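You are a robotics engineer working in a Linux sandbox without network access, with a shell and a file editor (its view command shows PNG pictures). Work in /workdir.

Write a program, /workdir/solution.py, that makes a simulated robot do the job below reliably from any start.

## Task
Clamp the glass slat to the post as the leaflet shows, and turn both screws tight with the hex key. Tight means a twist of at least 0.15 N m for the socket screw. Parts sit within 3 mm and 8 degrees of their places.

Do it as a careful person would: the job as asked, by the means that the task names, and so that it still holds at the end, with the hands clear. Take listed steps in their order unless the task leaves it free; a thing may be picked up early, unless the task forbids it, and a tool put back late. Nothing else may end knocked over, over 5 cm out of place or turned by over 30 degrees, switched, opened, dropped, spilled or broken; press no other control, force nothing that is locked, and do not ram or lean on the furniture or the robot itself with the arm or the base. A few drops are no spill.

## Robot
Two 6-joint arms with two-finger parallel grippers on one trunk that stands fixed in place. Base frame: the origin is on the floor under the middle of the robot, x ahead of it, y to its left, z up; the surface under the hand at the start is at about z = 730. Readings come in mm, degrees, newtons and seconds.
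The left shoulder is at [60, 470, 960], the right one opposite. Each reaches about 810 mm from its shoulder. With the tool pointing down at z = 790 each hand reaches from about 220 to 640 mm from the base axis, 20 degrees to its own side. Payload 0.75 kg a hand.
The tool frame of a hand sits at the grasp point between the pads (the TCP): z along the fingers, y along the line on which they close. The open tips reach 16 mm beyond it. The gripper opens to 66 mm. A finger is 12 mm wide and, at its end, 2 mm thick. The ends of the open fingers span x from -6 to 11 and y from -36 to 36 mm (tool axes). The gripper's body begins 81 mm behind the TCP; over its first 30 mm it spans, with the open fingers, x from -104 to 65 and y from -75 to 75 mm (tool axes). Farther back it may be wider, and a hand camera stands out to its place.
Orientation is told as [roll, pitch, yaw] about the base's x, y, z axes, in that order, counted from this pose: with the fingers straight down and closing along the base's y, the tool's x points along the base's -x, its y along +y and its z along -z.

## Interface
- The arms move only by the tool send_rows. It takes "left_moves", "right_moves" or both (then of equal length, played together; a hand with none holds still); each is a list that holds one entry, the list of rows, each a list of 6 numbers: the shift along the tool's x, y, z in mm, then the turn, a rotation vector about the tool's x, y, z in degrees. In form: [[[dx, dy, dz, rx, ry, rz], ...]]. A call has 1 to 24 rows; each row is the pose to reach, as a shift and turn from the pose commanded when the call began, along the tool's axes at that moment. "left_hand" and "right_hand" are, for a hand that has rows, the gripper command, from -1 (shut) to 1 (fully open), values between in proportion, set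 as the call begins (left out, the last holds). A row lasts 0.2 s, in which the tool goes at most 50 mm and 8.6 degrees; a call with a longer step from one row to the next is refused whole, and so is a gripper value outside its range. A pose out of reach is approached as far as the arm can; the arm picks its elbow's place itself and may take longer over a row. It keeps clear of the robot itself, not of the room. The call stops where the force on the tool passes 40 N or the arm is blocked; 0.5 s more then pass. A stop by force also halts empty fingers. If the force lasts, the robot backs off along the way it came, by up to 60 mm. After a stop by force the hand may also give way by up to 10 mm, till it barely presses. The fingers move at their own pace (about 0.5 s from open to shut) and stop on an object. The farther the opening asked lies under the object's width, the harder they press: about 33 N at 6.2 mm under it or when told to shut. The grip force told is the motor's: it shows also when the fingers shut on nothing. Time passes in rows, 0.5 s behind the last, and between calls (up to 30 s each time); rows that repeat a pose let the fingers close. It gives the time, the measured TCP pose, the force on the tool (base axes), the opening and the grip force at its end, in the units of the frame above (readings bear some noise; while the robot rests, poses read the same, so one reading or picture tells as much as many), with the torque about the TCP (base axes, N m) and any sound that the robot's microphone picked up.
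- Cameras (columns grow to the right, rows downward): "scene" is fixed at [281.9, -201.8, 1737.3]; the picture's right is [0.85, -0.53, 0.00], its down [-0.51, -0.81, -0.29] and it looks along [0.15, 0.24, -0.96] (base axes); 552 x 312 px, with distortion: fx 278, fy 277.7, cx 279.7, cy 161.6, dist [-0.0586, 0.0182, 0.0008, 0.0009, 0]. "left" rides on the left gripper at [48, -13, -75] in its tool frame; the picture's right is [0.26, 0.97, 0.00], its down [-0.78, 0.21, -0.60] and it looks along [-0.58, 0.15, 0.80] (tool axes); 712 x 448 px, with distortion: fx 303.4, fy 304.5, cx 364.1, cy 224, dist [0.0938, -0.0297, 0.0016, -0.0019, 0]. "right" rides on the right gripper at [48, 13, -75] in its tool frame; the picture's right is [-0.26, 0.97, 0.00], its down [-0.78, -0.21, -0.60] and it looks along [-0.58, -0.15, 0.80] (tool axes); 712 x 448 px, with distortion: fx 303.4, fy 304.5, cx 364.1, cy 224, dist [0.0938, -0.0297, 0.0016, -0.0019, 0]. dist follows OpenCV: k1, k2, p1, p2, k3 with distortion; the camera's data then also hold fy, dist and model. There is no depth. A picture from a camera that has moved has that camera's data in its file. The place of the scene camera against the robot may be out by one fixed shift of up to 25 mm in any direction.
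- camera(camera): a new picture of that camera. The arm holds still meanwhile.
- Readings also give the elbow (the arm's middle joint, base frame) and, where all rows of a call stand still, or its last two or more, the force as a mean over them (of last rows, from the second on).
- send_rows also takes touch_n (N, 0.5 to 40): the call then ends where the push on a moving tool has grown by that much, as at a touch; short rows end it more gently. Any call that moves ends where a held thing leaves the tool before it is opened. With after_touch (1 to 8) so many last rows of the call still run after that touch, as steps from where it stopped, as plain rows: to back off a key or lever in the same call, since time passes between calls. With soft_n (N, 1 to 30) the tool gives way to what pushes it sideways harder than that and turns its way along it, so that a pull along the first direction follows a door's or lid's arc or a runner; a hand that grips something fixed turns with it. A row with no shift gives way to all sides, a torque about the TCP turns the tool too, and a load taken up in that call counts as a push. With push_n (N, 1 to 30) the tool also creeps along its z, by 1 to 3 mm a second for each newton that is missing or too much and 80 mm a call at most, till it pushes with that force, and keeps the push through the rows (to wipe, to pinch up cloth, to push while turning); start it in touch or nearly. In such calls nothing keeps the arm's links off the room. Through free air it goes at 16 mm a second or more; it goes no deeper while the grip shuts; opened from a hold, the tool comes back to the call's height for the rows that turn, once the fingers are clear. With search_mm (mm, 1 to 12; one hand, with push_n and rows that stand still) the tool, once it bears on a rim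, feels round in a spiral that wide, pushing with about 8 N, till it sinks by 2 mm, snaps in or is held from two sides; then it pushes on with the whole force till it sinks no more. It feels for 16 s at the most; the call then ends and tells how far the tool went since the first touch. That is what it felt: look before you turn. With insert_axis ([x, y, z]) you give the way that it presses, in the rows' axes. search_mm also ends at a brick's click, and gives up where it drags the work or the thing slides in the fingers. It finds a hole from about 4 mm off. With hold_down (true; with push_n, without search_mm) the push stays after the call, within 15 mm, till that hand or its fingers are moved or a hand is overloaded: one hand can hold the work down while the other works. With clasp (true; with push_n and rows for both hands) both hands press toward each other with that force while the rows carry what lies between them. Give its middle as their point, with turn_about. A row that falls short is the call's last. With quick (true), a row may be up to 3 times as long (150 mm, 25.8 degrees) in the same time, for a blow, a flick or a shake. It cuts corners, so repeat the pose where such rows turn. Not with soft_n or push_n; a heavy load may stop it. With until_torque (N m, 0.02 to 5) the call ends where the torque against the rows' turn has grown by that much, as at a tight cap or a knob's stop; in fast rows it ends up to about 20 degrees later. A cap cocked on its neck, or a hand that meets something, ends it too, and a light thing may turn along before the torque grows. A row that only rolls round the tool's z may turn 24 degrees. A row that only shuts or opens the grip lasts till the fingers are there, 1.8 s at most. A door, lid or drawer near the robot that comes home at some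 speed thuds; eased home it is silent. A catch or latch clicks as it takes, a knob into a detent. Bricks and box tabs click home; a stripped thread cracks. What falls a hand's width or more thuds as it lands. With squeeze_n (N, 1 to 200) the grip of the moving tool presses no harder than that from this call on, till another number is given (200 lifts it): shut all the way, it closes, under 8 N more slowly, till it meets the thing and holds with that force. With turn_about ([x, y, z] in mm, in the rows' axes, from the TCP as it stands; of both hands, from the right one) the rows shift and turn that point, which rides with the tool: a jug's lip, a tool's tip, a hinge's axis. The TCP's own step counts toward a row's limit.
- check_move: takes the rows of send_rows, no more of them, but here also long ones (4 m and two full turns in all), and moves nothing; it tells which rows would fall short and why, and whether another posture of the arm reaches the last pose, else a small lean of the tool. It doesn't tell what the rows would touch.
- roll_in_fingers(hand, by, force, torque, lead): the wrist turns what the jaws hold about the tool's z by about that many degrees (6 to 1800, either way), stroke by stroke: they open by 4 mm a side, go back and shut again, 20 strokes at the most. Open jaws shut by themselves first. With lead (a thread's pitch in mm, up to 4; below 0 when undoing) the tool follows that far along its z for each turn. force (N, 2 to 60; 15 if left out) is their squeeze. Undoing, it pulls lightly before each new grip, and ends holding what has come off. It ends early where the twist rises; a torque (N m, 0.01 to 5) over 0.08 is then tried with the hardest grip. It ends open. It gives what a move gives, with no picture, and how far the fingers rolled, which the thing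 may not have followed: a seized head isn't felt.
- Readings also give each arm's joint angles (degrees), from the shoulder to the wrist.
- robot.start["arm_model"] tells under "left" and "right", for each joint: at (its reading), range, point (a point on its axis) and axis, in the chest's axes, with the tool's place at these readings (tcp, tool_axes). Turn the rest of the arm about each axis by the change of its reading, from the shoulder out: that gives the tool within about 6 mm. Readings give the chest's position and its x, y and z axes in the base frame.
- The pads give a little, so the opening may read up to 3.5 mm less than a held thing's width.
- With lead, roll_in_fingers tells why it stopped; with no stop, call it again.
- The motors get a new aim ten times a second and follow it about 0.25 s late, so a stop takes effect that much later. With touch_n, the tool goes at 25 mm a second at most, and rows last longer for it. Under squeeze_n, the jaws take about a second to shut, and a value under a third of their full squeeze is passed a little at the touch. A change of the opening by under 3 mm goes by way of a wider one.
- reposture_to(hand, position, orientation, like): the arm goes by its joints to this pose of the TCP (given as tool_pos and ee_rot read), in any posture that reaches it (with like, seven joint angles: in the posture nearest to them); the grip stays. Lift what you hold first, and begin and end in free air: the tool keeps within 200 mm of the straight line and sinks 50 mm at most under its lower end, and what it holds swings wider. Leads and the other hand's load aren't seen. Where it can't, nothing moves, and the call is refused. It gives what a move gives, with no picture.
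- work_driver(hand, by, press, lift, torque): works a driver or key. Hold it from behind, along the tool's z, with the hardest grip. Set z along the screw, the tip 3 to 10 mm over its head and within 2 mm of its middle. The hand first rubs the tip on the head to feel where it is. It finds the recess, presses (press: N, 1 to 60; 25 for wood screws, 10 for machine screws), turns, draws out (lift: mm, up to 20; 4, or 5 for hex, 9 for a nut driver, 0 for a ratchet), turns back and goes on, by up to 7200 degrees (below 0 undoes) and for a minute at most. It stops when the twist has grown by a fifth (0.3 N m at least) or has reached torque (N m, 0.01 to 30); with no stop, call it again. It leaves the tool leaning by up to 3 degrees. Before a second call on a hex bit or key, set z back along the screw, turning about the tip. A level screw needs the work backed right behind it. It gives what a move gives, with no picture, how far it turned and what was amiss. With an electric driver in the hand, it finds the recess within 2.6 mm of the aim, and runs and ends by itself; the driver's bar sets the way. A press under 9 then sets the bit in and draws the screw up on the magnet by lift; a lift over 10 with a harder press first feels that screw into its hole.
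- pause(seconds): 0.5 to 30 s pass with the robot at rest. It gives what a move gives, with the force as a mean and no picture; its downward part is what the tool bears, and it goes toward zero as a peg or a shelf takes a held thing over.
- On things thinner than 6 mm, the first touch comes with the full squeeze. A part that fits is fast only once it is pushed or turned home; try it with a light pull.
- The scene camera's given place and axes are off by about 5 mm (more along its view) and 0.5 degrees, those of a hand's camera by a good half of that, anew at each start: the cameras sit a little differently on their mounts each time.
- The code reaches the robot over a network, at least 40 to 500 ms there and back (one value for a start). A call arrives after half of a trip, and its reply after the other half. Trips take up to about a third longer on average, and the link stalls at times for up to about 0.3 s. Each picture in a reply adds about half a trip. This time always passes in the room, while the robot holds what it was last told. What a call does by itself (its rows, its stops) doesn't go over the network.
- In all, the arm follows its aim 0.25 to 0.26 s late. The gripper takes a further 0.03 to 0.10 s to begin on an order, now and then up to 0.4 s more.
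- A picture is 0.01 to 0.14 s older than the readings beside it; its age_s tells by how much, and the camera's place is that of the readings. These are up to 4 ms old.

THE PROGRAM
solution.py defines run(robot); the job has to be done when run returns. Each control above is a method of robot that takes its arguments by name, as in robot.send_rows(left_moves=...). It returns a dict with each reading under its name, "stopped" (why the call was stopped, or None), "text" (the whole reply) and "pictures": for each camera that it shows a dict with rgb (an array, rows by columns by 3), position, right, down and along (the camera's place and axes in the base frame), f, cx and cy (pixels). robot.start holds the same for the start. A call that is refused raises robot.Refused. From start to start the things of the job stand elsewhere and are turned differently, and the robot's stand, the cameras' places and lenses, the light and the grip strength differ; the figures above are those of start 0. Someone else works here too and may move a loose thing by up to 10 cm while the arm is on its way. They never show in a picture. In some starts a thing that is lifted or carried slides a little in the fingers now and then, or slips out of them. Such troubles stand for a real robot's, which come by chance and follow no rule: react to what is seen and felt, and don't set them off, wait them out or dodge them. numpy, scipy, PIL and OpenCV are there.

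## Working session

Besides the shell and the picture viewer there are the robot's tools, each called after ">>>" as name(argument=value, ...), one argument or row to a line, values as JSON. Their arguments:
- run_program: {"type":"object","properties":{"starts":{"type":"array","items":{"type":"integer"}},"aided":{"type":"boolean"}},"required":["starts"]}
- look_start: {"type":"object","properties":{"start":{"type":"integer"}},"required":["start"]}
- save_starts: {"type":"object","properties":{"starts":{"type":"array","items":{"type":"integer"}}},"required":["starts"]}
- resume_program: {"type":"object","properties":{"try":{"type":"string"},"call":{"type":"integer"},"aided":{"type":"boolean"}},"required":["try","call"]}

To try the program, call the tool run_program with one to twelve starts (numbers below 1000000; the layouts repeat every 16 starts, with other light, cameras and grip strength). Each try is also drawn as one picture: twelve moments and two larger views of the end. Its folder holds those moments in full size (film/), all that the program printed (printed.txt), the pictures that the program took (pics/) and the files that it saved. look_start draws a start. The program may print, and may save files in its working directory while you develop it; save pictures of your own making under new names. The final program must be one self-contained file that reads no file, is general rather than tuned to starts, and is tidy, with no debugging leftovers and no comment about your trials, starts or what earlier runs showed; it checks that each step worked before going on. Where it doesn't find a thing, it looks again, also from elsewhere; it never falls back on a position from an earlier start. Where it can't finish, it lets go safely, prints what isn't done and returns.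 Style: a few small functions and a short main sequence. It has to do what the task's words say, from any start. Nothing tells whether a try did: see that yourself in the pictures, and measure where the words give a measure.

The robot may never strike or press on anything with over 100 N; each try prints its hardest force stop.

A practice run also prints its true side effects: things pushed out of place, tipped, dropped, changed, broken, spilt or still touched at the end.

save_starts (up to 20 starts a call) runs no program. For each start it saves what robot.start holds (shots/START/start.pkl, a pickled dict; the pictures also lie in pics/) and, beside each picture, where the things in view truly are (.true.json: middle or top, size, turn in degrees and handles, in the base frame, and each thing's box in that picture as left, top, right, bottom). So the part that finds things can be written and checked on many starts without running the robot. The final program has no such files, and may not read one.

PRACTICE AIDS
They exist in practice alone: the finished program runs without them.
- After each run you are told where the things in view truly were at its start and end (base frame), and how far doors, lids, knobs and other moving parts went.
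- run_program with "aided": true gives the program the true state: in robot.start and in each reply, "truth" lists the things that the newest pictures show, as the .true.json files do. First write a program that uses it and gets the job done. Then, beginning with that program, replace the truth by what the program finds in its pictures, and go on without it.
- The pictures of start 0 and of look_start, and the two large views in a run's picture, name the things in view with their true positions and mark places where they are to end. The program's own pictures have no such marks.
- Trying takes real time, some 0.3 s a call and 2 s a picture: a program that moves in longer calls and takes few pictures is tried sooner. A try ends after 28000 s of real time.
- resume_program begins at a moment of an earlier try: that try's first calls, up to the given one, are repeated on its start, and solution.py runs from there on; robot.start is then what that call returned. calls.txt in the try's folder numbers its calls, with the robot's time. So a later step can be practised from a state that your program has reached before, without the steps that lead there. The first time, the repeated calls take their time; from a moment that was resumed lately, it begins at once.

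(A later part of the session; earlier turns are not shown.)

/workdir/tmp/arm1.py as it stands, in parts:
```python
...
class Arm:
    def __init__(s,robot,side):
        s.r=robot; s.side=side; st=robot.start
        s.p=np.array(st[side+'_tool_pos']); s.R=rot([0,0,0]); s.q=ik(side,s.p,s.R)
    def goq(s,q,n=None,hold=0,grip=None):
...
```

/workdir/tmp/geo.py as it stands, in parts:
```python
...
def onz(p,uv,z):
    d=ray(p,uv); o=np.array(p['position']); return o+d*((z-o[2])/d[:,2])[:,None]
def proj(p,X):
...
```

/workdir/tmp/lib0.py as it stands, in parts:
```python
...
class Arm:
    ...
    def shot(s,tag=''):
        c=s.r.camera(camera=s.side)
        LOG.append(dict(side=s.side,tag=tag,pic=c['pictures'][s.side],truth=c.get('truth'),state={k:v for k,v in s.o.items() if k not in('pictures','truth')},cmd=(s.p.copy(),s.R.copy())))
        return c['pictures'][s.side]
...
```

View /workdir/tmp/a.png

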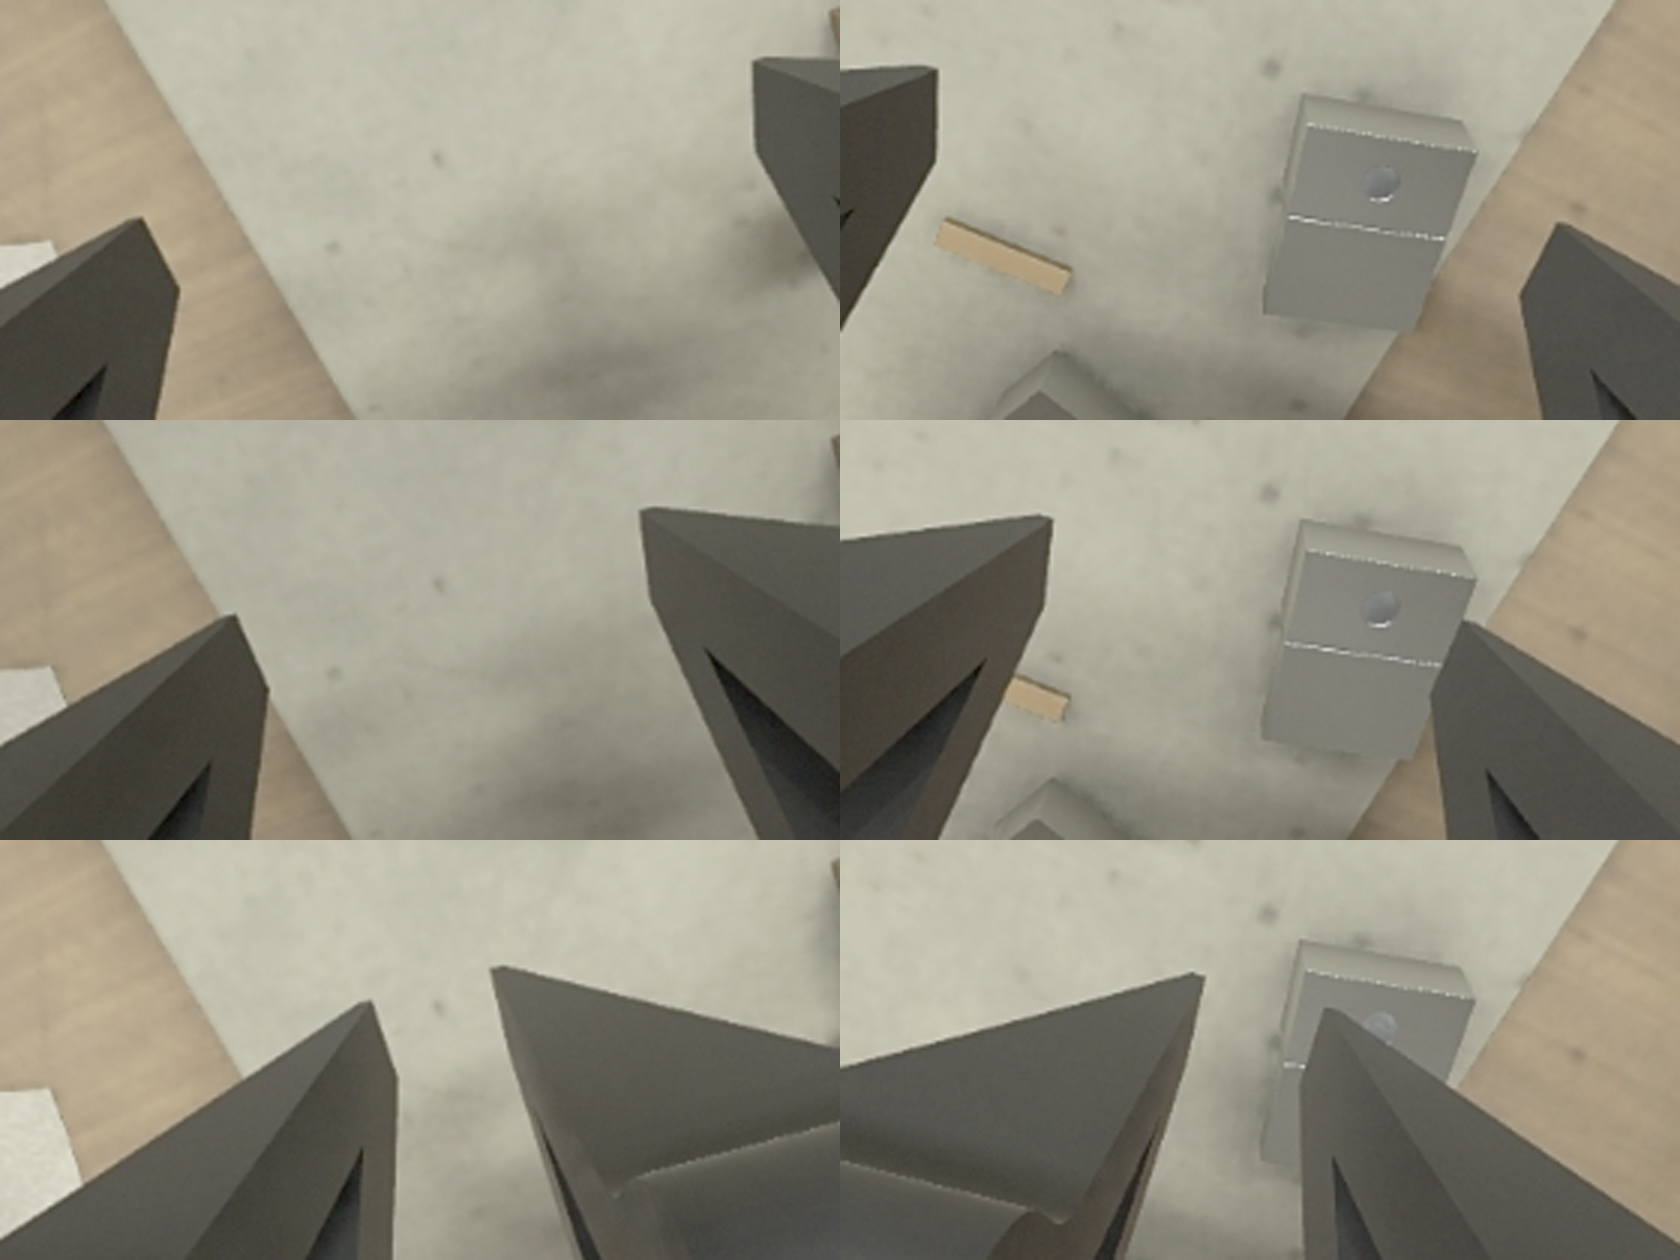

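```bash
mkdir -p /workdir/src; cd /workdir/src; cat > a_geometry.py <<'EOF'
import cv2
import numpy as np
from scipy.spatial.transform import Rotation

cv2.setNumThreads(1)
X, Y, Z = np.eye(3)


# ---------------------------------------------------------------- poses (4 x 4, mm)

def turn(axis, degrees):
    return Rotation.from_rotvec(np.asarray(axis, float) * degrees, degrees=True).as_matrix()


def pose(position=(0, 0, 0), rotation=np.eye(3)):
    T = np.eye(4)
    T[:3, :3], T[:3, 3] = rotation, position
    return T


def flat(x, y, z, yaw=0.0):
    return pose((x, y, z), turn(Z, yaw))


def inv(T):
    return pose(-T[:3, :3].T @ T[:3, 3], T[:3, :3].T)


def carry(T, points):
    return np.asarray(points, float) @ T[:3, :3].T + T[:3, 3]


def unit(v):
    return v / (np.linalg.norm(v, axis=-1, keepdims=True) + 1e-12)


def yaw_of(T):
    return np.degrees(np.arctan2(T[1, 0], T[0, 0]))


def tilt_of(T):
    return np.degrees(np.arccos(np.clip(T[2, 2], -1, 1)))


def wrap(degrees, period=360):
    return (degrees + period / 2) % period - period / 2


def twist(T, goal):
    """Shift (mm) and turn (degrees, about T's origin, in base axes) that lead from T to goal."""
    spin = Rotation.from_matrix(goal[:3, :3] @ T[:3, :3].T).as_rotvec(degrees=True)
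    return np.r_[goal[:3, 3] - T[:3, 3], spin]


def moved(T, by):
    by = np.r_[by, 0, 0, 0]
    return pose(T[:3, 3] + by[:3], turn(by[3:6], 1) @ T[:3, :3])
EOF
cat > b_vision.py <<'EOF'
from a_geometry import *


# ---------------------------------------------------------------- shapes and their fit to a picture

class Shape:
    """Sample points on the edges of a rigid thing, and the blocks that hide what lies behind it."""

    def __init__(self, spacing=3.0):
        self.spacing, self.blocks = spacing, []
        self.edges = np.zeros((0, 14))          # point, tangent, two face normals, rounding, weight

    def add(self, points, tangents, face_a, face_b, rounding=0.0, weight=1.0):
        n = len(points)
        columns = [np.broadcast_to(np.asarray(v, float), (n, 3)) for v in (points, tangents, face_a, face_b)]
        self.edges = np.vstack([self.edges, np.hstack(columns + [np.full((n, 2), (rounding, weight))])])
        return self

    def line(self, a, b, face_a, face_b, rounding=0.0, weight=1.0, count=None):
        a, b = np.array(a, float), np.array(b, float)
        count = count or max(2, round(np.linalg.norm(b - a) / self.spacing))
        points = a + (b - a) * ((np.arange(count) + 0.5) / count)[:, None]
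        return self.add(points, unit(b - a), face_a, face_b, rounding, weight)

    def box(self, low, high, rounding=0.0, weight=1.0):
        self.blocks.append((np.array(low, float), np.array(high, float)))
        ends = np.array([low, high], float) + [[rounding], [-rounding]]
        for k in range(3):
            i, j = (k + 1) % 3, (k + 2) % 3
            for u in (0, 1):
                for v in (0, 1):
                    a = np.zeros(3)
                    a[i], a[j], a[k] = ends[u, i], ends[v, j], ends[0, k]
                    b = a + np.eye(3)[k] * (ends[1, k] - ends[0, k])
                    self.line(a, b, np.eye(3)[i] * (2 * u - 1), np.eye(3)[j] * (2 * v - 1), rounding, weight)
        return self

    def ring(self, centre, radius, face=Z, outer=False, weight=1.0, count=20):
        """The rim of a hole, or with outer the end of a rod."""
        angle = np.arange(count) * 2 * np.pi / count
        out = np.c_[np.cos(angle), np.sin(angle), np.zeros(count)]
        return self.add(centre + radius * out, np.cross(Z, out), face, out if outer else face, 0, weight)

    def rod(self, x, y, low, high, radius, weight=1.0):
        for side in (radius, -radius):
            self.line((x, y, low), (x, y, high), (0, 0, 0), (0, 0, 0), side, weight)
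        return self

    def outline(self, eye):
        """Points and tangents of the edges as they show from eye, and their weights (0: hidden)."""
        point, tangent, face_a, face_b = (self.edges[:, i:i + 3] for i in (0, 3, 6, 9))
        rounding, weight = self.edges[:, 12], self.edges[:, 13]
        view = unit(eye - point)
        a, b = (face_a * view).sum(1), (face_b * view).sum(1)
        rod = ~face_a.any(1)
        across, middle = unit(np.cross(tangent, view)), unit(face_a + face_b)
        across *= np.where((across * middle).sum(1) < 0, -1, 1)[:, None]
        crease = (a > 0) & (b > 0)
        point = point + rounding[:, None] * np.where(crease[:, None], middle, across)
        shown = rod | (np.maximum(a, b) > 0.05)
        return point, tangent, weight * shown * np.where(crease & (rounding > 0.8), 0.2, 1) * ~self.hides(eye, point)

    def hides(self, eye, points, margin=-0.25):
        hidden = np.zeros(len(points), bool)
        step = 1 / (eye - points + 1e-9)
        for low, high in self.blocks:
            a, b = (low - margin - points) * step, (high + margin - points) * step
            enter, leave = np.minimum(a, b).max(1), np.maximum(a, b).min(1)
            hidden |= (enter < leave) & (leave > 0) & (enter < 1)
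        return hidden


class View:
    """A picture, the pose of its camera, and which pixels show the room rather than the fingers."""

    def __init__(self, picture, camera=None):
        self.rgb = np.asarray(picture["rgb"], np.float32)
        self.focal = np.array([picture["f"], picture.get("fy", picture["f"])])
        self.centre = np.array([picture["cx"], picture["cy"]])
        self.dist = np.array(picture.get("dist", np.zeros(5)), float)
        axes = np.array([picture["right"], picture["down"], picture["along"]], float).T
        self.camera = pose(picture["position"], Rotation.from_matrix(axes).as_matrix()) if camera is None else camera
        self.free = np.ones(self.rgb.shape[:2], np.uint8)
        self.tone = cv2.GaussianBlur(60 * np.log(self.rgb + 25), (0, 0), 0.7)

    def project(self, points):
        p = carry(inv(self.camera), points)
        xy = np.clip(p[..., :2] / np.maximum(p[..., 2:], 1), -1.7, 1.7)
        x, y = xy[..., 0], xy[..., 1]
        k1, k2, p1, p2, k3 = self.dist
        r = x * x + y * y
        gain = 1 + r * (k1 + r * (k2 + r * k3))
        bent = np.stack([x * gain + 2 * p1 * x * y + p2 * (r + 2 * x * x),
                         y * gain + p1 * (r + 2 * y * y) + 2 * p2 * x * y], -1)
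        return np.where((r < 2.5)[..., None] & (p[..., 2:] > 1), bent * self.focal + self.centre, -99)

    def rays(self, pixels):
        seen = (np.asarray(pixels, float).reshape(-1, 1, 2) - self.centre) / self.focal
        xy = cv2.undistortPoints(seen, np.eye(3), self.dist).reshape(-1, 2)
        return unit(np.c_[xy, np.ones(len(xy))] @ self.camera[:3, :3].T)

    def on_plane(self, pixels, z):
        eye, rays = self.camera[:3, 3], self.rays(pixels)
        return eye + rays * ((z - eye[2]) / np.minimum(rays[:, 2:], -0.05))

    def sample(self, image, pixels, mode=cv2.INTER_LINEAR):
        grid = np.asarray(pixels, np.float32)
        found = cv2.remap(image, grid.reshape(len(grid), -1, 2), None, mode)
        return found.reshape(grid.shape[:-1] + image.shape[2:])

    def shows(self, pixels, border=4):
        inside = ((pixels > border) & (pixels < np.array(self.free.shape[::-1]) - 1 - border)).all(-1)
        return inside & (self.sample(self.free, pixels, cv2.INTER_NEAREST) > 0)

    def edges_of(self, shape, T, others=()):
        """The shape's visible edge points in the room, their pixels, normals in the picture and weights."""
        eye = self.camera[:3, 3]
        points, tangents, weight = shape.outline(carry(inv(T), eye))
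        points, tangents = carry(T, points), tangents @ T[:3, :3].T
        pixels = self.project(points)
        along = self.project(points + 0.5 * tangents) - pixels
        keep = (weight > 0) & self.shows(pixels) & (np.linalg.norm(along, axis=1) > 0.08)
        for other, place in others:
            keep &= ~other.hides(carry(inv(place), eye), carry(inv(place), points), 0.3)
        self.kept = keep
        return points[keep], pixels[keep], unit(along[keep]) @ [[0, 1], [-1, 0]], weight[keep]

    def steps(self, pixels, normals, reach):
        """Offsets along the normals, and how sharply the picture changes across each (0 to 1)."""
        offsets = np.arange(-reach - 1, reach + 1.01, 0.5)
        line = pixels[:, None] + offsets[:, None] * normals[:, None]
        side = normals[:, None] @ [[0, 1.5], [-1.5, 0]]
        tone = sum(self.sample(self.tone, line + k * side) for k in (-1, 0, 1)) / 3
        change = np.sqrt(((tone[:, 2:] - tone[:, :-2]) ** 2).mean(2))
        return offsets[1:-1], change * self.shows(line[:, 1:-1], 2)

    def match(self, pixels, normals, reach):
        """For each edge point, the offset to the likeliest edge of the picture, and its strength."""
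        offsets, change = self.steps(pixels, normals, reach)
        left, mid, right = change[:, :-2], change[:, 1:-1], change[:, 2:]
        peak = (mid >= left) & (mid > right) & (left > 0) & (right > 0)
        strength = peak * mid ** 2 / (mid ** 2 + 6)
        best = (strength * mid ** 0.3 * np.exp(-(offsets[1:-1] / reach) ** 2)).argmax(1)
        at = np.arange(len(best)), best
        bend = np.minimum(left[at] - 2 * mid[at] + right[at], -1e-6)
        return offsets[1:-1][best] + np.clip(0.25 * (left[at] - right[at]) / bend, -0.3, 0.3), strength[at]

    def slopes(self, points, normals, origin):
        """How far each edge point moves along its normal per mm and per degree of a twist about origin."""
        here = self.project(points)
        shift = np.stack([((self.project(points + 0.1 * e) - here) * normals).sum(1) for e in (X, Y, Z)], 1) * 10
        return np.c_[shift, np.radians(np.cross(points - origin, shift))]

    def fit(self, shape, guess, spread, others=(), reaches=(8, 6, 4, 3, 2, 2), start=None):
        """The pose near guess (spread: its covariance) that lays the shape on the picture's edges, and the
        share of its visible edges that are found."""
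        prior = np.linalg.inv(spread + 1e-6 * np.eye(6))
        T = guess if start is None else start
        for reach in reaches:
            points, pixels, normals, weight = self.edges_of(shape, T, others)
            if len(points) < 8:
                return guess, 0.0
            offset, strength = self.match(pixels, normals, reach)
            slope, step = self.slopes(points, normals, T[:3, 3]), np.zeros(6)
            for scale in (0.6, 0.4, 0.25):
                trust = weight * strength / (1 + ((offset - slope @ step) / (scale * reach)) ** 2) ** 2 * 2 / reach
                step = np.linalg.solve(slope.T @ (trust[:, None] * slope) + prior,
                                       slope.T @ (trust * offset) + prior @ twist(T, guess))
            T = moved(T, step)
        hit = strength * (abs(offset - slope @ step) < 1.2)
        return T, (weight * hit).sum() / (weight.sum() + 3)

    def sweep(self, shape, T, others=(), reach=30):
        """T shifted across the view to where its outline best meets the picture's edges."""
        points, pixels, normals, weight = self.edges_of(shape, T, others)
        if len(points) < 8:
            return T
        offsets, change = self.steps(pixels, normals, 1.5 * reach)
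        change = cv2.GaussianBlur(change ** 2 / (change ** 2 + 12), (0, 0), sigmaX=2.5, sigmaY=0.01)
        axis = np.arange(-reach, reach + 1, 1.5)
        shifts = np.stack(np.meshgrid(axis, axis), -1).reshape(-1, 2)
        column = np.clip(np.rint((shifts @ normals.T - offsets[0]) * 2).astype(int), 0, len(offsets) - 1)
        score = change[np.arange(len(points)), column] @ weight * (1 - 0.1 * (shifts ** 2).sum(1) / reach ** 2)
        middle = np.median(pixels, 0)
        a, b = self.rays([middle, middle + shifts[score.argmax()]])
        return moved(T, (b - a) * np.median(np.linalg.norm(points - self.camera[:3, 3], axis=1)))


def spread(*sigmas):
    return np.diag(np.square(np.array(sigmas, float)))


def swing(T, pivot, shift, degrees):
    """The covariance of T that comes of a shift, and of a turn about pivot."""
    lever = np.eye(6)
    lever[:3, 3:] = np.radians(np.cross(np.eye(3), T[:3, 3] - pivot)).T
    return lever @ spread(*[shift] * 3, *[degrees] * 3) @ lever.T
EOF
cat > ../tmp/dev.py <<'EOF'
import sys,pickle,glob,json
sys.path.insert(0,'/workdir/src')
from b_vision import *
np.set_printoptions(suppress=True,precision=2,linewidth=200)
def draw(v,items,scale=1,crop=None,gamma=0.7):
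    im=(255*(v.rgb/255.)**gamma).astype(np.uint8)
    x0,y0=0,0
    if crop: x0,y0=crop[:2]; im=im[crop[1]:crop[3],crop[0]:crop[2]]
    im=cv2.resize(im,None,fx=scale,fy=scale,interpolation=cv2.INTER_CUBIC)
    cols=[(0,255,0),(0,255,255),(255,0,255),(255,255,0),(0,128,255)]
    for j,it in enumerate(items):
        _,px,n,w=v.edges_of(*it)
        for p in px: cv2.circle(im,tuple(np.int32(((p-[x0,y0]+.5)*scale-.5)*16)),10 if scale<3 else 16,cols[j%5],-1,cv2.LINE_AA,4)
    return im
def save(ims,cols=2,name='/workdir/tmp/a.png'):
    h=max(i.shape[0] for i in ims); w=max(i.shape[1] for i in ims)
    W=np.zeros((h*((len(ims)+cols-1)//cols),w*cols,3),np.uint8)
    for k,i in enumerate(ims): W[k//cols*h:k//cols*h+i.shape[0],k%cols*w:k%cols*w+i.shape[1]]=i
    cv2.imwrite(name,W[...,::-1])
def toolpose(st,s): return pose(st[s+'_tool_pos'],Rotation.from_euler('xyz',st[s+'_ee_rot'],degrees=True).as_matrix()@np.diag([-1.,1,-1]))
def logpics(path):
    log=pickle.load(open(path,'rb')); out=[]
    if isinstance(log[0],dict): return [(L['side'],L['state'],L['pic'],L['truth']) for L in log]
    st=log[0][2]
    for n,k,o,note in log:
        if n=='camera': out.append((k['camera'],st,o['pictures'][k['camera']],o.get('truth')))
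        elif 'left_tool_pos' in o: st=o
    return out
EOF
cd ../tmp; cat > calfinger.py <<'EOF'
from dev import *
from scipy.optimize import least_squares
data=[]
for s in (1,2,7,10):
    for side,st,p,_ in logpics(f'../runs/009_start{s}/log.pkl'):
        if st[side+'_width']>25: data.append((('r',s,side),side,st,p))
for s in range(16):
    st=pickle.load(open(f'../shots/{s}/start.pkl','rb'))
    for side in ('left','right'): data.append((('r',s,side),side,st,st['pictures'][side]))
keys=sorted({d[0] for d in data})
M={}
for side in ('left','right'):
    Ts=[inv(toolpose(st,s))@View(p).camera for k,s,st,p in data if s==side]
    M[side]=pose(np.mean([T[:3,3] for T in Ts],0),Rotation.from_matrix([T[:3,:3] for T in Ts]).mean().as_matrix())
    print(side,M[side].round(4),np.std([twist(M[side],T) for T in Ts],0), Rotation.from_matrix(M[side][:3,:3]).as_euler('ZXZ',degrees=True))
def fingers(th,w):
    xa,xb,za,zb,ya,xf,yf,xo,yo=th; S=Shape()
    for sg in (-1,1):
        y=sg*w/2
        S.line((xa,y,za),(xb,y,zb),X,X,count=8,weight=2)
        S.line((xb,y,zb),(xf,y+sg*yf,-35),X,X,count=25)
        S.line((xa,y+sg*ya,za),(xo,y+sg*yo,-22),X,X,count=25)
    return S
th=np.array([8,-2,15.5,15.5,1.2,-12,0,17,16.]); off={k:np.zeros(6) for k in keys}
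views=[View(p,M[side]) for k,side,st,p in data]
for it in range(7):
    obs=[]
    for (k,side,st,p),v in zip(data,views):
        S=fingers(th,st[side+'_width']); T=moved(np.eye(4),off[k])
        if it==0:
            T=v.sweep(S,T,reach=24); T,q=v.fit(S,np.eye(4),spread(3,3,3,.3,.3,.3),start=T); off[k]=twist(np.eye(4),T)
        _,px,n,w=v.edges_of(S,T); o,sn=v.match(px,n,[8,6,4,3,2,2,2][it]); obs.append((v.kept.copy(),px+o[:,None]*n,n,np.sqrt(w*sn)))
    def res(x):
        r=[]
        for (k,side,st,p),v,(keep,px,n,w) in zip(data,views,obs):
            i=keys.index(k); T=moved(np.eye(4),x[9+6*i:15+6*i]); P=fingers(x[:9],st[side+'_width']).edges[keep,:3]
            r.append(((v.project(carry(T,P))-px)*n).sum(1)*w)
        return np.concatenate(r+[(x[9:].reshape(-1,6)/[3,3,3,.3,.3,.3]).ravel()*0.5])
    x=np.r_[th,np.concatenate([off[k] for k in keys])]
    r0=res(x); J=np.zeros((len(r0),len(x)))
    for j in range(9): d=x.copy(); d[j]+=1e-3; J[:,j]=(res(d)-r0)/1e-3
    own=np.concatenate([np.full(o[0].sum(),keys.index(d[0])) for d,o in zip(data,obs)]+[np.repeat(np.arange(len(keys)),6)])
    for j in range(6):
        d=x.copy(); d[9+j::6]+=1e-3; J[np.arange(len(r0)),9+j+6*own]=(res(d)-r0)/1e-3
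    s=np.zeros(len(x))
    for _ in range(5):
        W=1/(1+((r0+J@s)/max(0.4,2-it*.5))**2); W[-6*len(keys):]=1; s=-np.linalg.solve(J.T@(W[:,None]*J)+1e-4*np.eye(len(x)),J.T@(W*r0))
    x=x+s; th=x[:9]; off={k:x[9+6*i:15+6*i] for i,k in enumerate(keys)}
    print(it,th,np.median(abs(res(x))))
O=np.array(list(off.values())); print(O.mean(0),O.std(0)); print(O[:12])
ims=[]
for i in (0,2,4,7,40,45):
    k,side,st,p=data[i]; ims.append(draw(views[i],[(fingers(th,st[side+'_width']),moved(np.eye(4),off[k]))],1.5,(100,90,650,330)))
save(ims)
EOF
time python3 calfinger.py
```

```text
left [[  0.26  -0.78  -0.58  48.21]
 [  0.97   0.21   0.15 -12.74]
 [ -0.    -0.6    0.8  -75.68]
 [  0.     0.     0.     1.  ]] [0.53 0.45 0.22 0.05 0.06 0.04] [-104.84   36.63 -179.97]
right [[ -0.26  -0.78  -0.58  48.02]
 [  0.97  -0.21  -0.15  12.65]
 [ -0.    -0.6    0.8  -74.37]
 [  0.     0.     0.     1.  ]] [1.23 0.93 0.18 0.05 0.06 0.04] [ -75.16   36.61 -179.98]
0 [  8.63  -1.12  14.39  14.37   2.05 -17.32   3.82  15.95  17.76] 0.14433869614265743
1 [  8.54  -1.21  15.26  15.26   2.3  -19.13   4.89  16.1   18.17] 0.11666765539438666
2 [  8.54  -1.21  15.24  15.24   2.32 -19.25   4.97  16.09  18.17] 0.10679696524623147
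3 [  8.54  -1.2   15.23  15.22   2.32 -19.24   4.97  16.1   18.15] 0.10157329160957454
4 [  8.54  -1.2   15.22  15.21   2.31 -19.23   4.96  16.1   18.13] 0.09878677916013723
5 [  8.54  -1.19  15.21  15.2    2.31 -19.22   4.96  16.1   18.13] 0.09928079805063861
6 [  8.54  -1.19  15.21  15.2    2.32 -19.22   4.96  16.11  18.13] 0.0986544084982362
[ 0.   -0.56 -0.    0.05 -0.   -0.01] [2.65 1.53 2.13 0.14 0.2  0.28]
[[-3.95 -0.63  0.23  0.01 -0.17  0.16]
 [-3.51 -1.38  3.36  0.09 -0.04 -0.06]
 [-0.58 -2.92 -1.93  0.07  0.11 -0.12]
 [-0.17  1.78  0.56 -0.01 -0.1  -0.29]
 [-3.51 -0.35 -5.6   0.11 -0.3  -0.03]
 [ 1.35  0.65  0.94 -0.22  0.1  -0.17]
 [-1.26 -1.14  4.42  0.07 -0.48 -0.75]
 [-0.17  0.08 -0.68 -0.18  0.02 -0.15]
 [ 0.3   3.13 -2.33  0.17  0.16  0.2 ]
 [ 4.16 -1.54 -0.34  0.07  0.16  0.06]
 [-1.38 -2.28 -1.74  0.33 -0.26  0.07]
 [ 0.19 -2.05  1.17  0.06  0.19 -0.19]]
real	0m21.588s
user	0m19.893s
sys	0m2.439s
```

View /workdir/tmp/a.png

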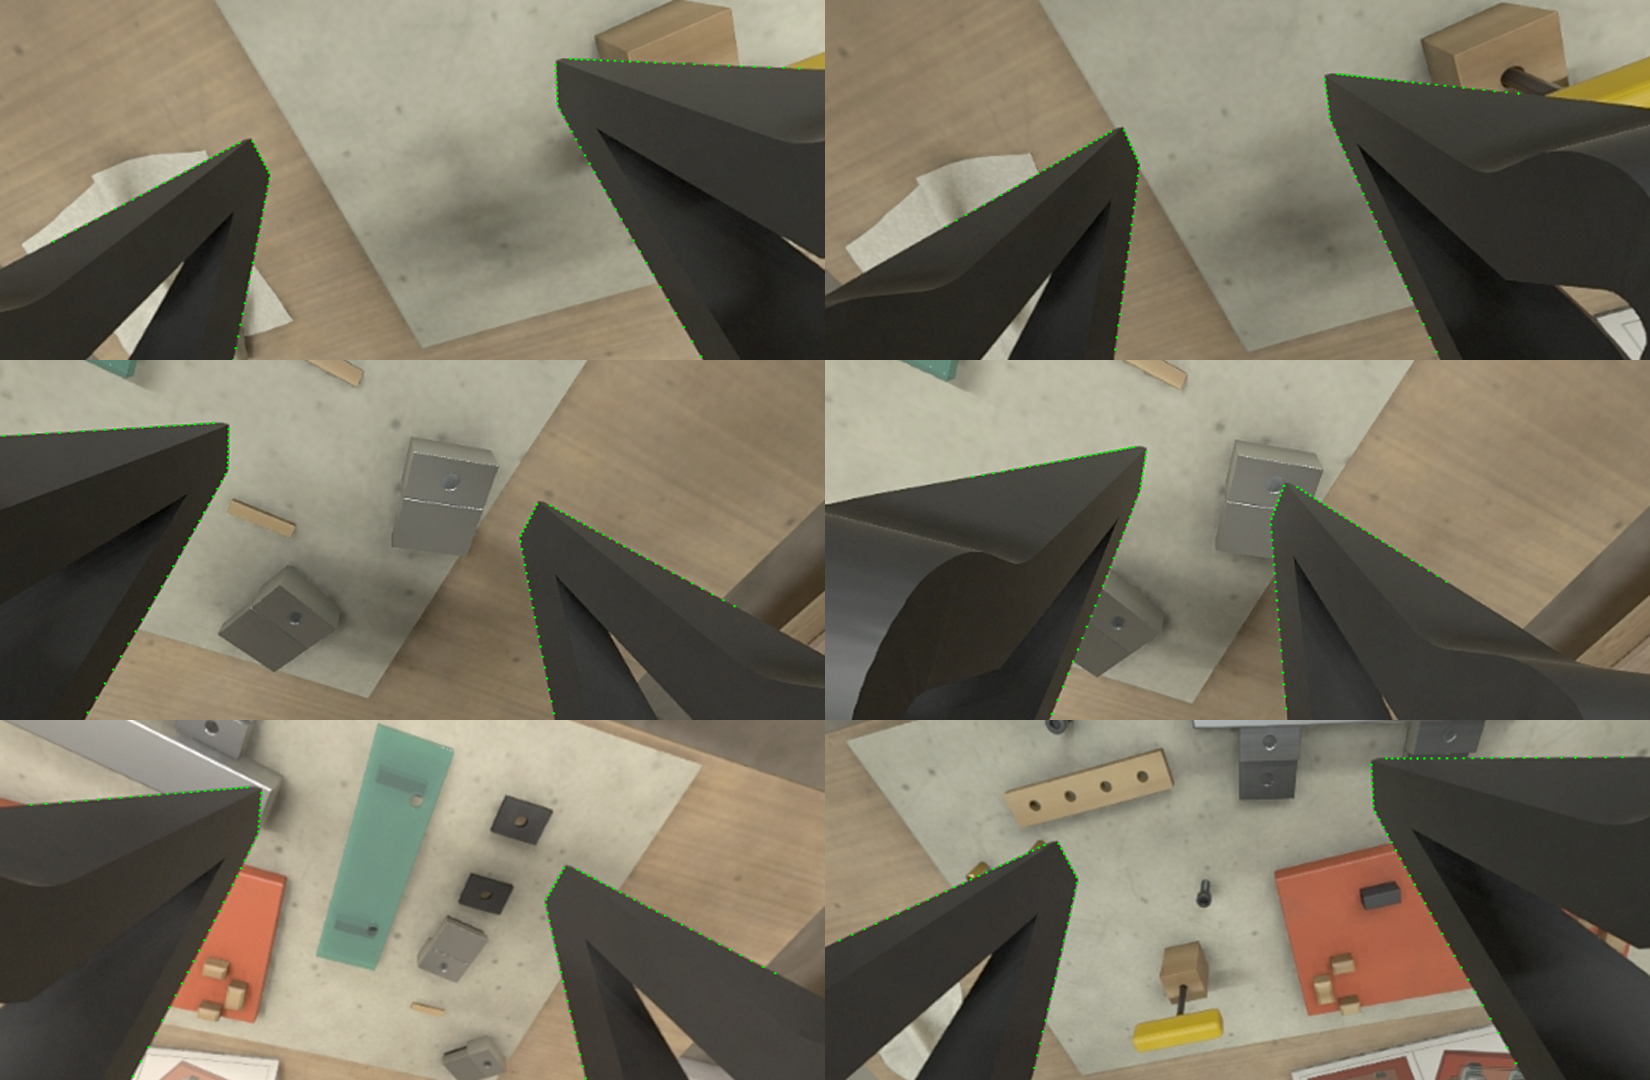

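```bash
cd /workdir/tmp; cat >> dev.py <<'EOF'
MOUNT={s:pose((48,sg*13,-75),Rotation.from_euler('ZXZ',[-90+sg*14.84,36.62,180],degrees=True).as_matrix()) for s,sg in (('left',-1),('right',1))}
def finger_shape(w):
    S=Shape()
    for sg in (-1,1):
        y=sg*w/2
        S.line((8.5,y,15.2),(-1.2,y,15.2),X,X,count=8,weight=2)
        S.line((-1.2,y,15.2),(-19.2,y+sg*4.96,-35),X,X,count=25)
        S.line((8.5,y+sg*2.3,15.2),(16.1,y+sg*18.1,-22),X,X,count=25)
    return S
def mount(st,side):
    v=View(st['pictures'][side],MOUNT[side]); S=finger_shape(st[side+'_width'])
    T,q=v.fit(S,np.eye(4),spread(3,3,3,.3,.3,.3),start=v.sweep(S,np.eye(4),reach=26))
    return inv(T)@MOUNT[side]
def handview(p,st,side,M):
    v=View(p,M); w=st[side+'_width']
    for sg in (-1,1):
        for part in ([(8.5,0,15.2),(8.5,2.3,15.2),(-1.2,0,15.2),(-1.2,2.3,15.2),(-19.2,5,-35),(-27,7,-57),(20,25,-40),(20,7,-40),(10,8,-57)],
                     [(22,6,-42),(22,27,-42),(25,6,-50),(25,27,-50),(25,6,-58),(25,27,-58),(20,6,-64),(20,27,-64),(20,7,-38),(20,27,-38),(0,8,-60)]):
            c=carry(inv(M),(np.array(part)+[0,w/2,0])*[1,sg,1]); r=c[:,:2]/c[:,2:]
            px=r*(1+np.minimum((r**2).sum(1,keepdims=True),1)*0.07)*v.focal+v.centre
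            cv2.fillConvexPoly(v.free,cv2.convexHull(np.int32(px.round())),0)
    v.free=cv2.erode(v.free,np.ones((7,7),np.uint8))
    v.camera=toolpose(st,side)@M
    return v
def topview(v,T,z,xr,yr,res):
    xs=np.arange(xr[1],xr[0],-res); ys=np.arange(yr[1],yr[0],-res)
    G=np.stack(np.broadcast_arrays(xs[:,None],ys[None],z),-1)
    return v.sample(v.rgb,v.project(carry(T,G))).astype(np.uint8)
def runviews(run,start):
    path=glob.glob(f'/workdir/runs/{run:03d}_start{start}/log.pkl')[0]
    st0=pickle.load(open(f'/workdir/shots/{start}/start.pkl','rb')); M={s:mount(st0,s) for s in ('left','right')}
    out=[]
    for side,st,p,tr in logpics(path):
        v=handview(p,st,side,M[side]); v.side=side; v.st=st; v.M=M[side]; v.truth=tr; out.append(v)
    return out
EOF
python3 - <<'EOF'
from dev import *
V=runviews(7,0)
J=flat(533,10,742); S=Shape(5).box((-85,-145,0),(85,145,16),2)
ims=[];tops=[]
for v in V[:12]+V[21:]:
    T=v.sweep(S,J,reach=45); T,q=v.fit(S,J,swing(J,v.camera[:3,3],8,3),start=T,reaches=(16,12,8,6,4,3,2,2))
    print(v.side,twist(J,T).round(1),round(q,2))
    im=draw(v,[(S,J),(S,T)]); im[v.free==0]//=2; im[v.free==0,2]+=60; ims.append(cv2.resize(im,None,fx=.6,fy=.6,interpolation=cv2.INTER_AREA))
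save(ims,4)
EOF
```

```text
right [-1.9  1.7 -0.9 -0.6 -0.   1.2] 0.73
right [-2.8 -4.6 -1.9 -0.9  0.2  1.3] 0.84
right [-2.1 -5.6 -3.9 -1.4 -0.   0.8] 0.81
right [0. 0. 0. 0. 0. 0.] 0.0
right [-4.   2.1 -0.9 -0.2  0.2  1.4] 0.87
right [-4.3 -3.4 -1.6 -0.3  0.8  1.4] 0.77
right [ 6.4  1.2  5.1 -0.4 -1.3  0.8] 0.66
right [0. 0. 0. 0. 0. 0.] 0.0
right [-3.6  2.1 -1.8 -0.6  0.2  1.5] 0.88
right [-3.5 -5.3 -2.9 -1.   0.4  1.2] 0.87
right [-3.3 -3.4 -0.8 -1.1  0.5  0.9] 0.77
right [-2.8 -1.8 -4.5 -0.8  0.2  1.4] 0.8
left [-0.6 -9.8  4.9 -1.7  0.3  0.3] 0.58
left [0. 0. 0. 0. 0. 0.] 0.0
left [ 2.5 -6.3  8.4 -1.3 -0.9 -0.1] 0.79
left [-6.2 -1.  -3.8  0.2  1.1 -0.7] 0.66
left [0. 0. 0. 0. 0. 0.] 0.0
left [-1.  -5.3  1.6 -0.8  0.  -0.4] 0.7
left [-3.4 -0.6 -2.5  0.2  0.6 -0.4] 0.83
left [ 5.7 -3.2  9.2 -1.9 -1.6  0.2] 0.81
left [-3.3 -9.5  2.6 -1.3  0.1 -1.3] 0.68
left [-2.  -1.2 -0.4  0.1  0.1 -0.8] 0.82
left [ 9.  -1.5  8.7 -0.8 -2.4  0.5] 0.83
left [0. 0. 0. 0. 0. 0.] 0.0
```

View /workdir/tmp/a.png

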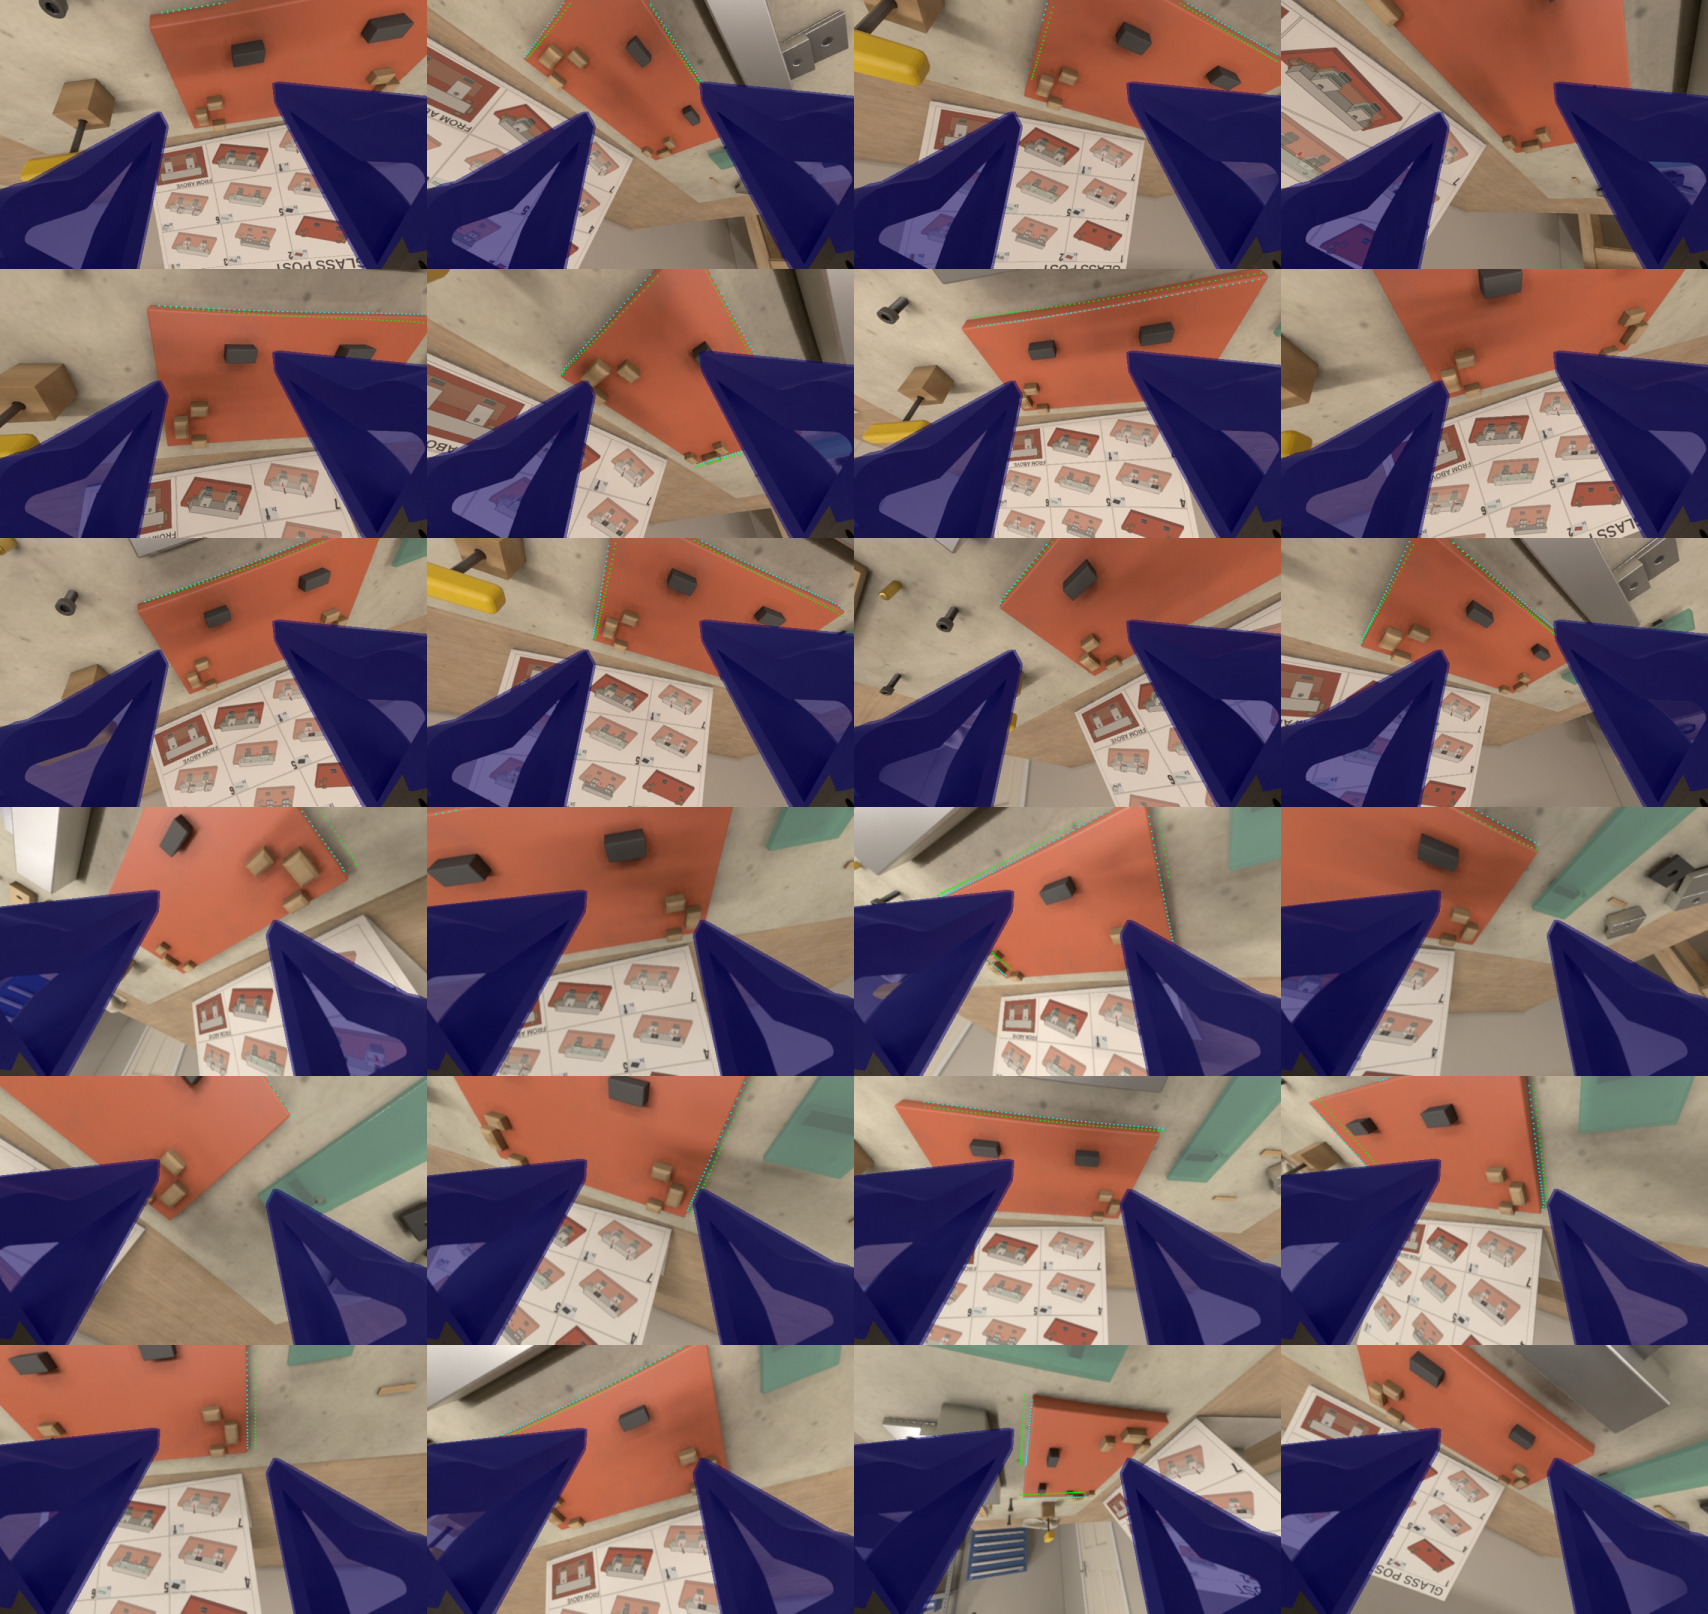

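```bash
cd /workdir/tmp; python3 - <<'EOF'
s=open('../src/b_vision.py').read()
s=s.replace("self.blocks.append((np.array(low, float), np.array(high, float)))","self.blocks.append((np.add(low, 0.3 * rounding), np.subtract(high, 0.3 * rounding)))")
open('../src/b_vision.py','w').write(s)
EOF
python3 - <<'EOF'
from dev import *
V=runviews(7,0)
J=flat(533,10,742); S=Shape(5).box((-85,-145,0),(85,145,16),2)
tops=[]
for v in (V[1],V[11],V[21],V[31]):
    T=v.sweep(S,J,reach=45); T,q=v.fit(S,J,swing(J,v.camera[:3,3],8,3),start=T,reaches=(16,12,8,6,4,3,2,2))
    print(v.side,twist(J,T).round(1),round(q,2), carry(inv(T),v.camera[:3,3]))
    im=topview(v,T,16,(-100,100),(-160,160),0.4).copy()
    for x in range(-100,101,20): cv2.line(im,(0,int((100-x)/.4)),(800,int((100-x)/.4)),(0,255,255) if x else (0,255,0),1); cv2.putText(im,str(x),(0,int((100-x)/.4)),0,.4,(0,0,255))
    for y in range(-160,161,20): cv2.line(im,(int((160-y)/.4),0),(int((160-y)/.4),500),(0,255,255) if y else (0,255,0),1); cv2.putText(im,str(y),(int((160-y)/.4),12),0,.4,(0,0,255))
    tops.append(im)
save(tops,2)
EOF
```

```text
right [-3.2 -4.4 -0.7 -1.   0.6  1.2] 0.85 [-137.86 -121.59  241.6 ]
right [-4.1 -2.1 -1.1 -0.8  0.5  1.4] 0.79 [-152.06 -163.09  197.93]
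left [ 1.  -8.9  8.9 -2.1 -1.1 -0.7] 0.73 [-26.94 160.72 193.71]
left [ 8.7  3.3 10.3 -0.6 -2.   0.6] 0.75 [-100.7   286.92  159.65]
```

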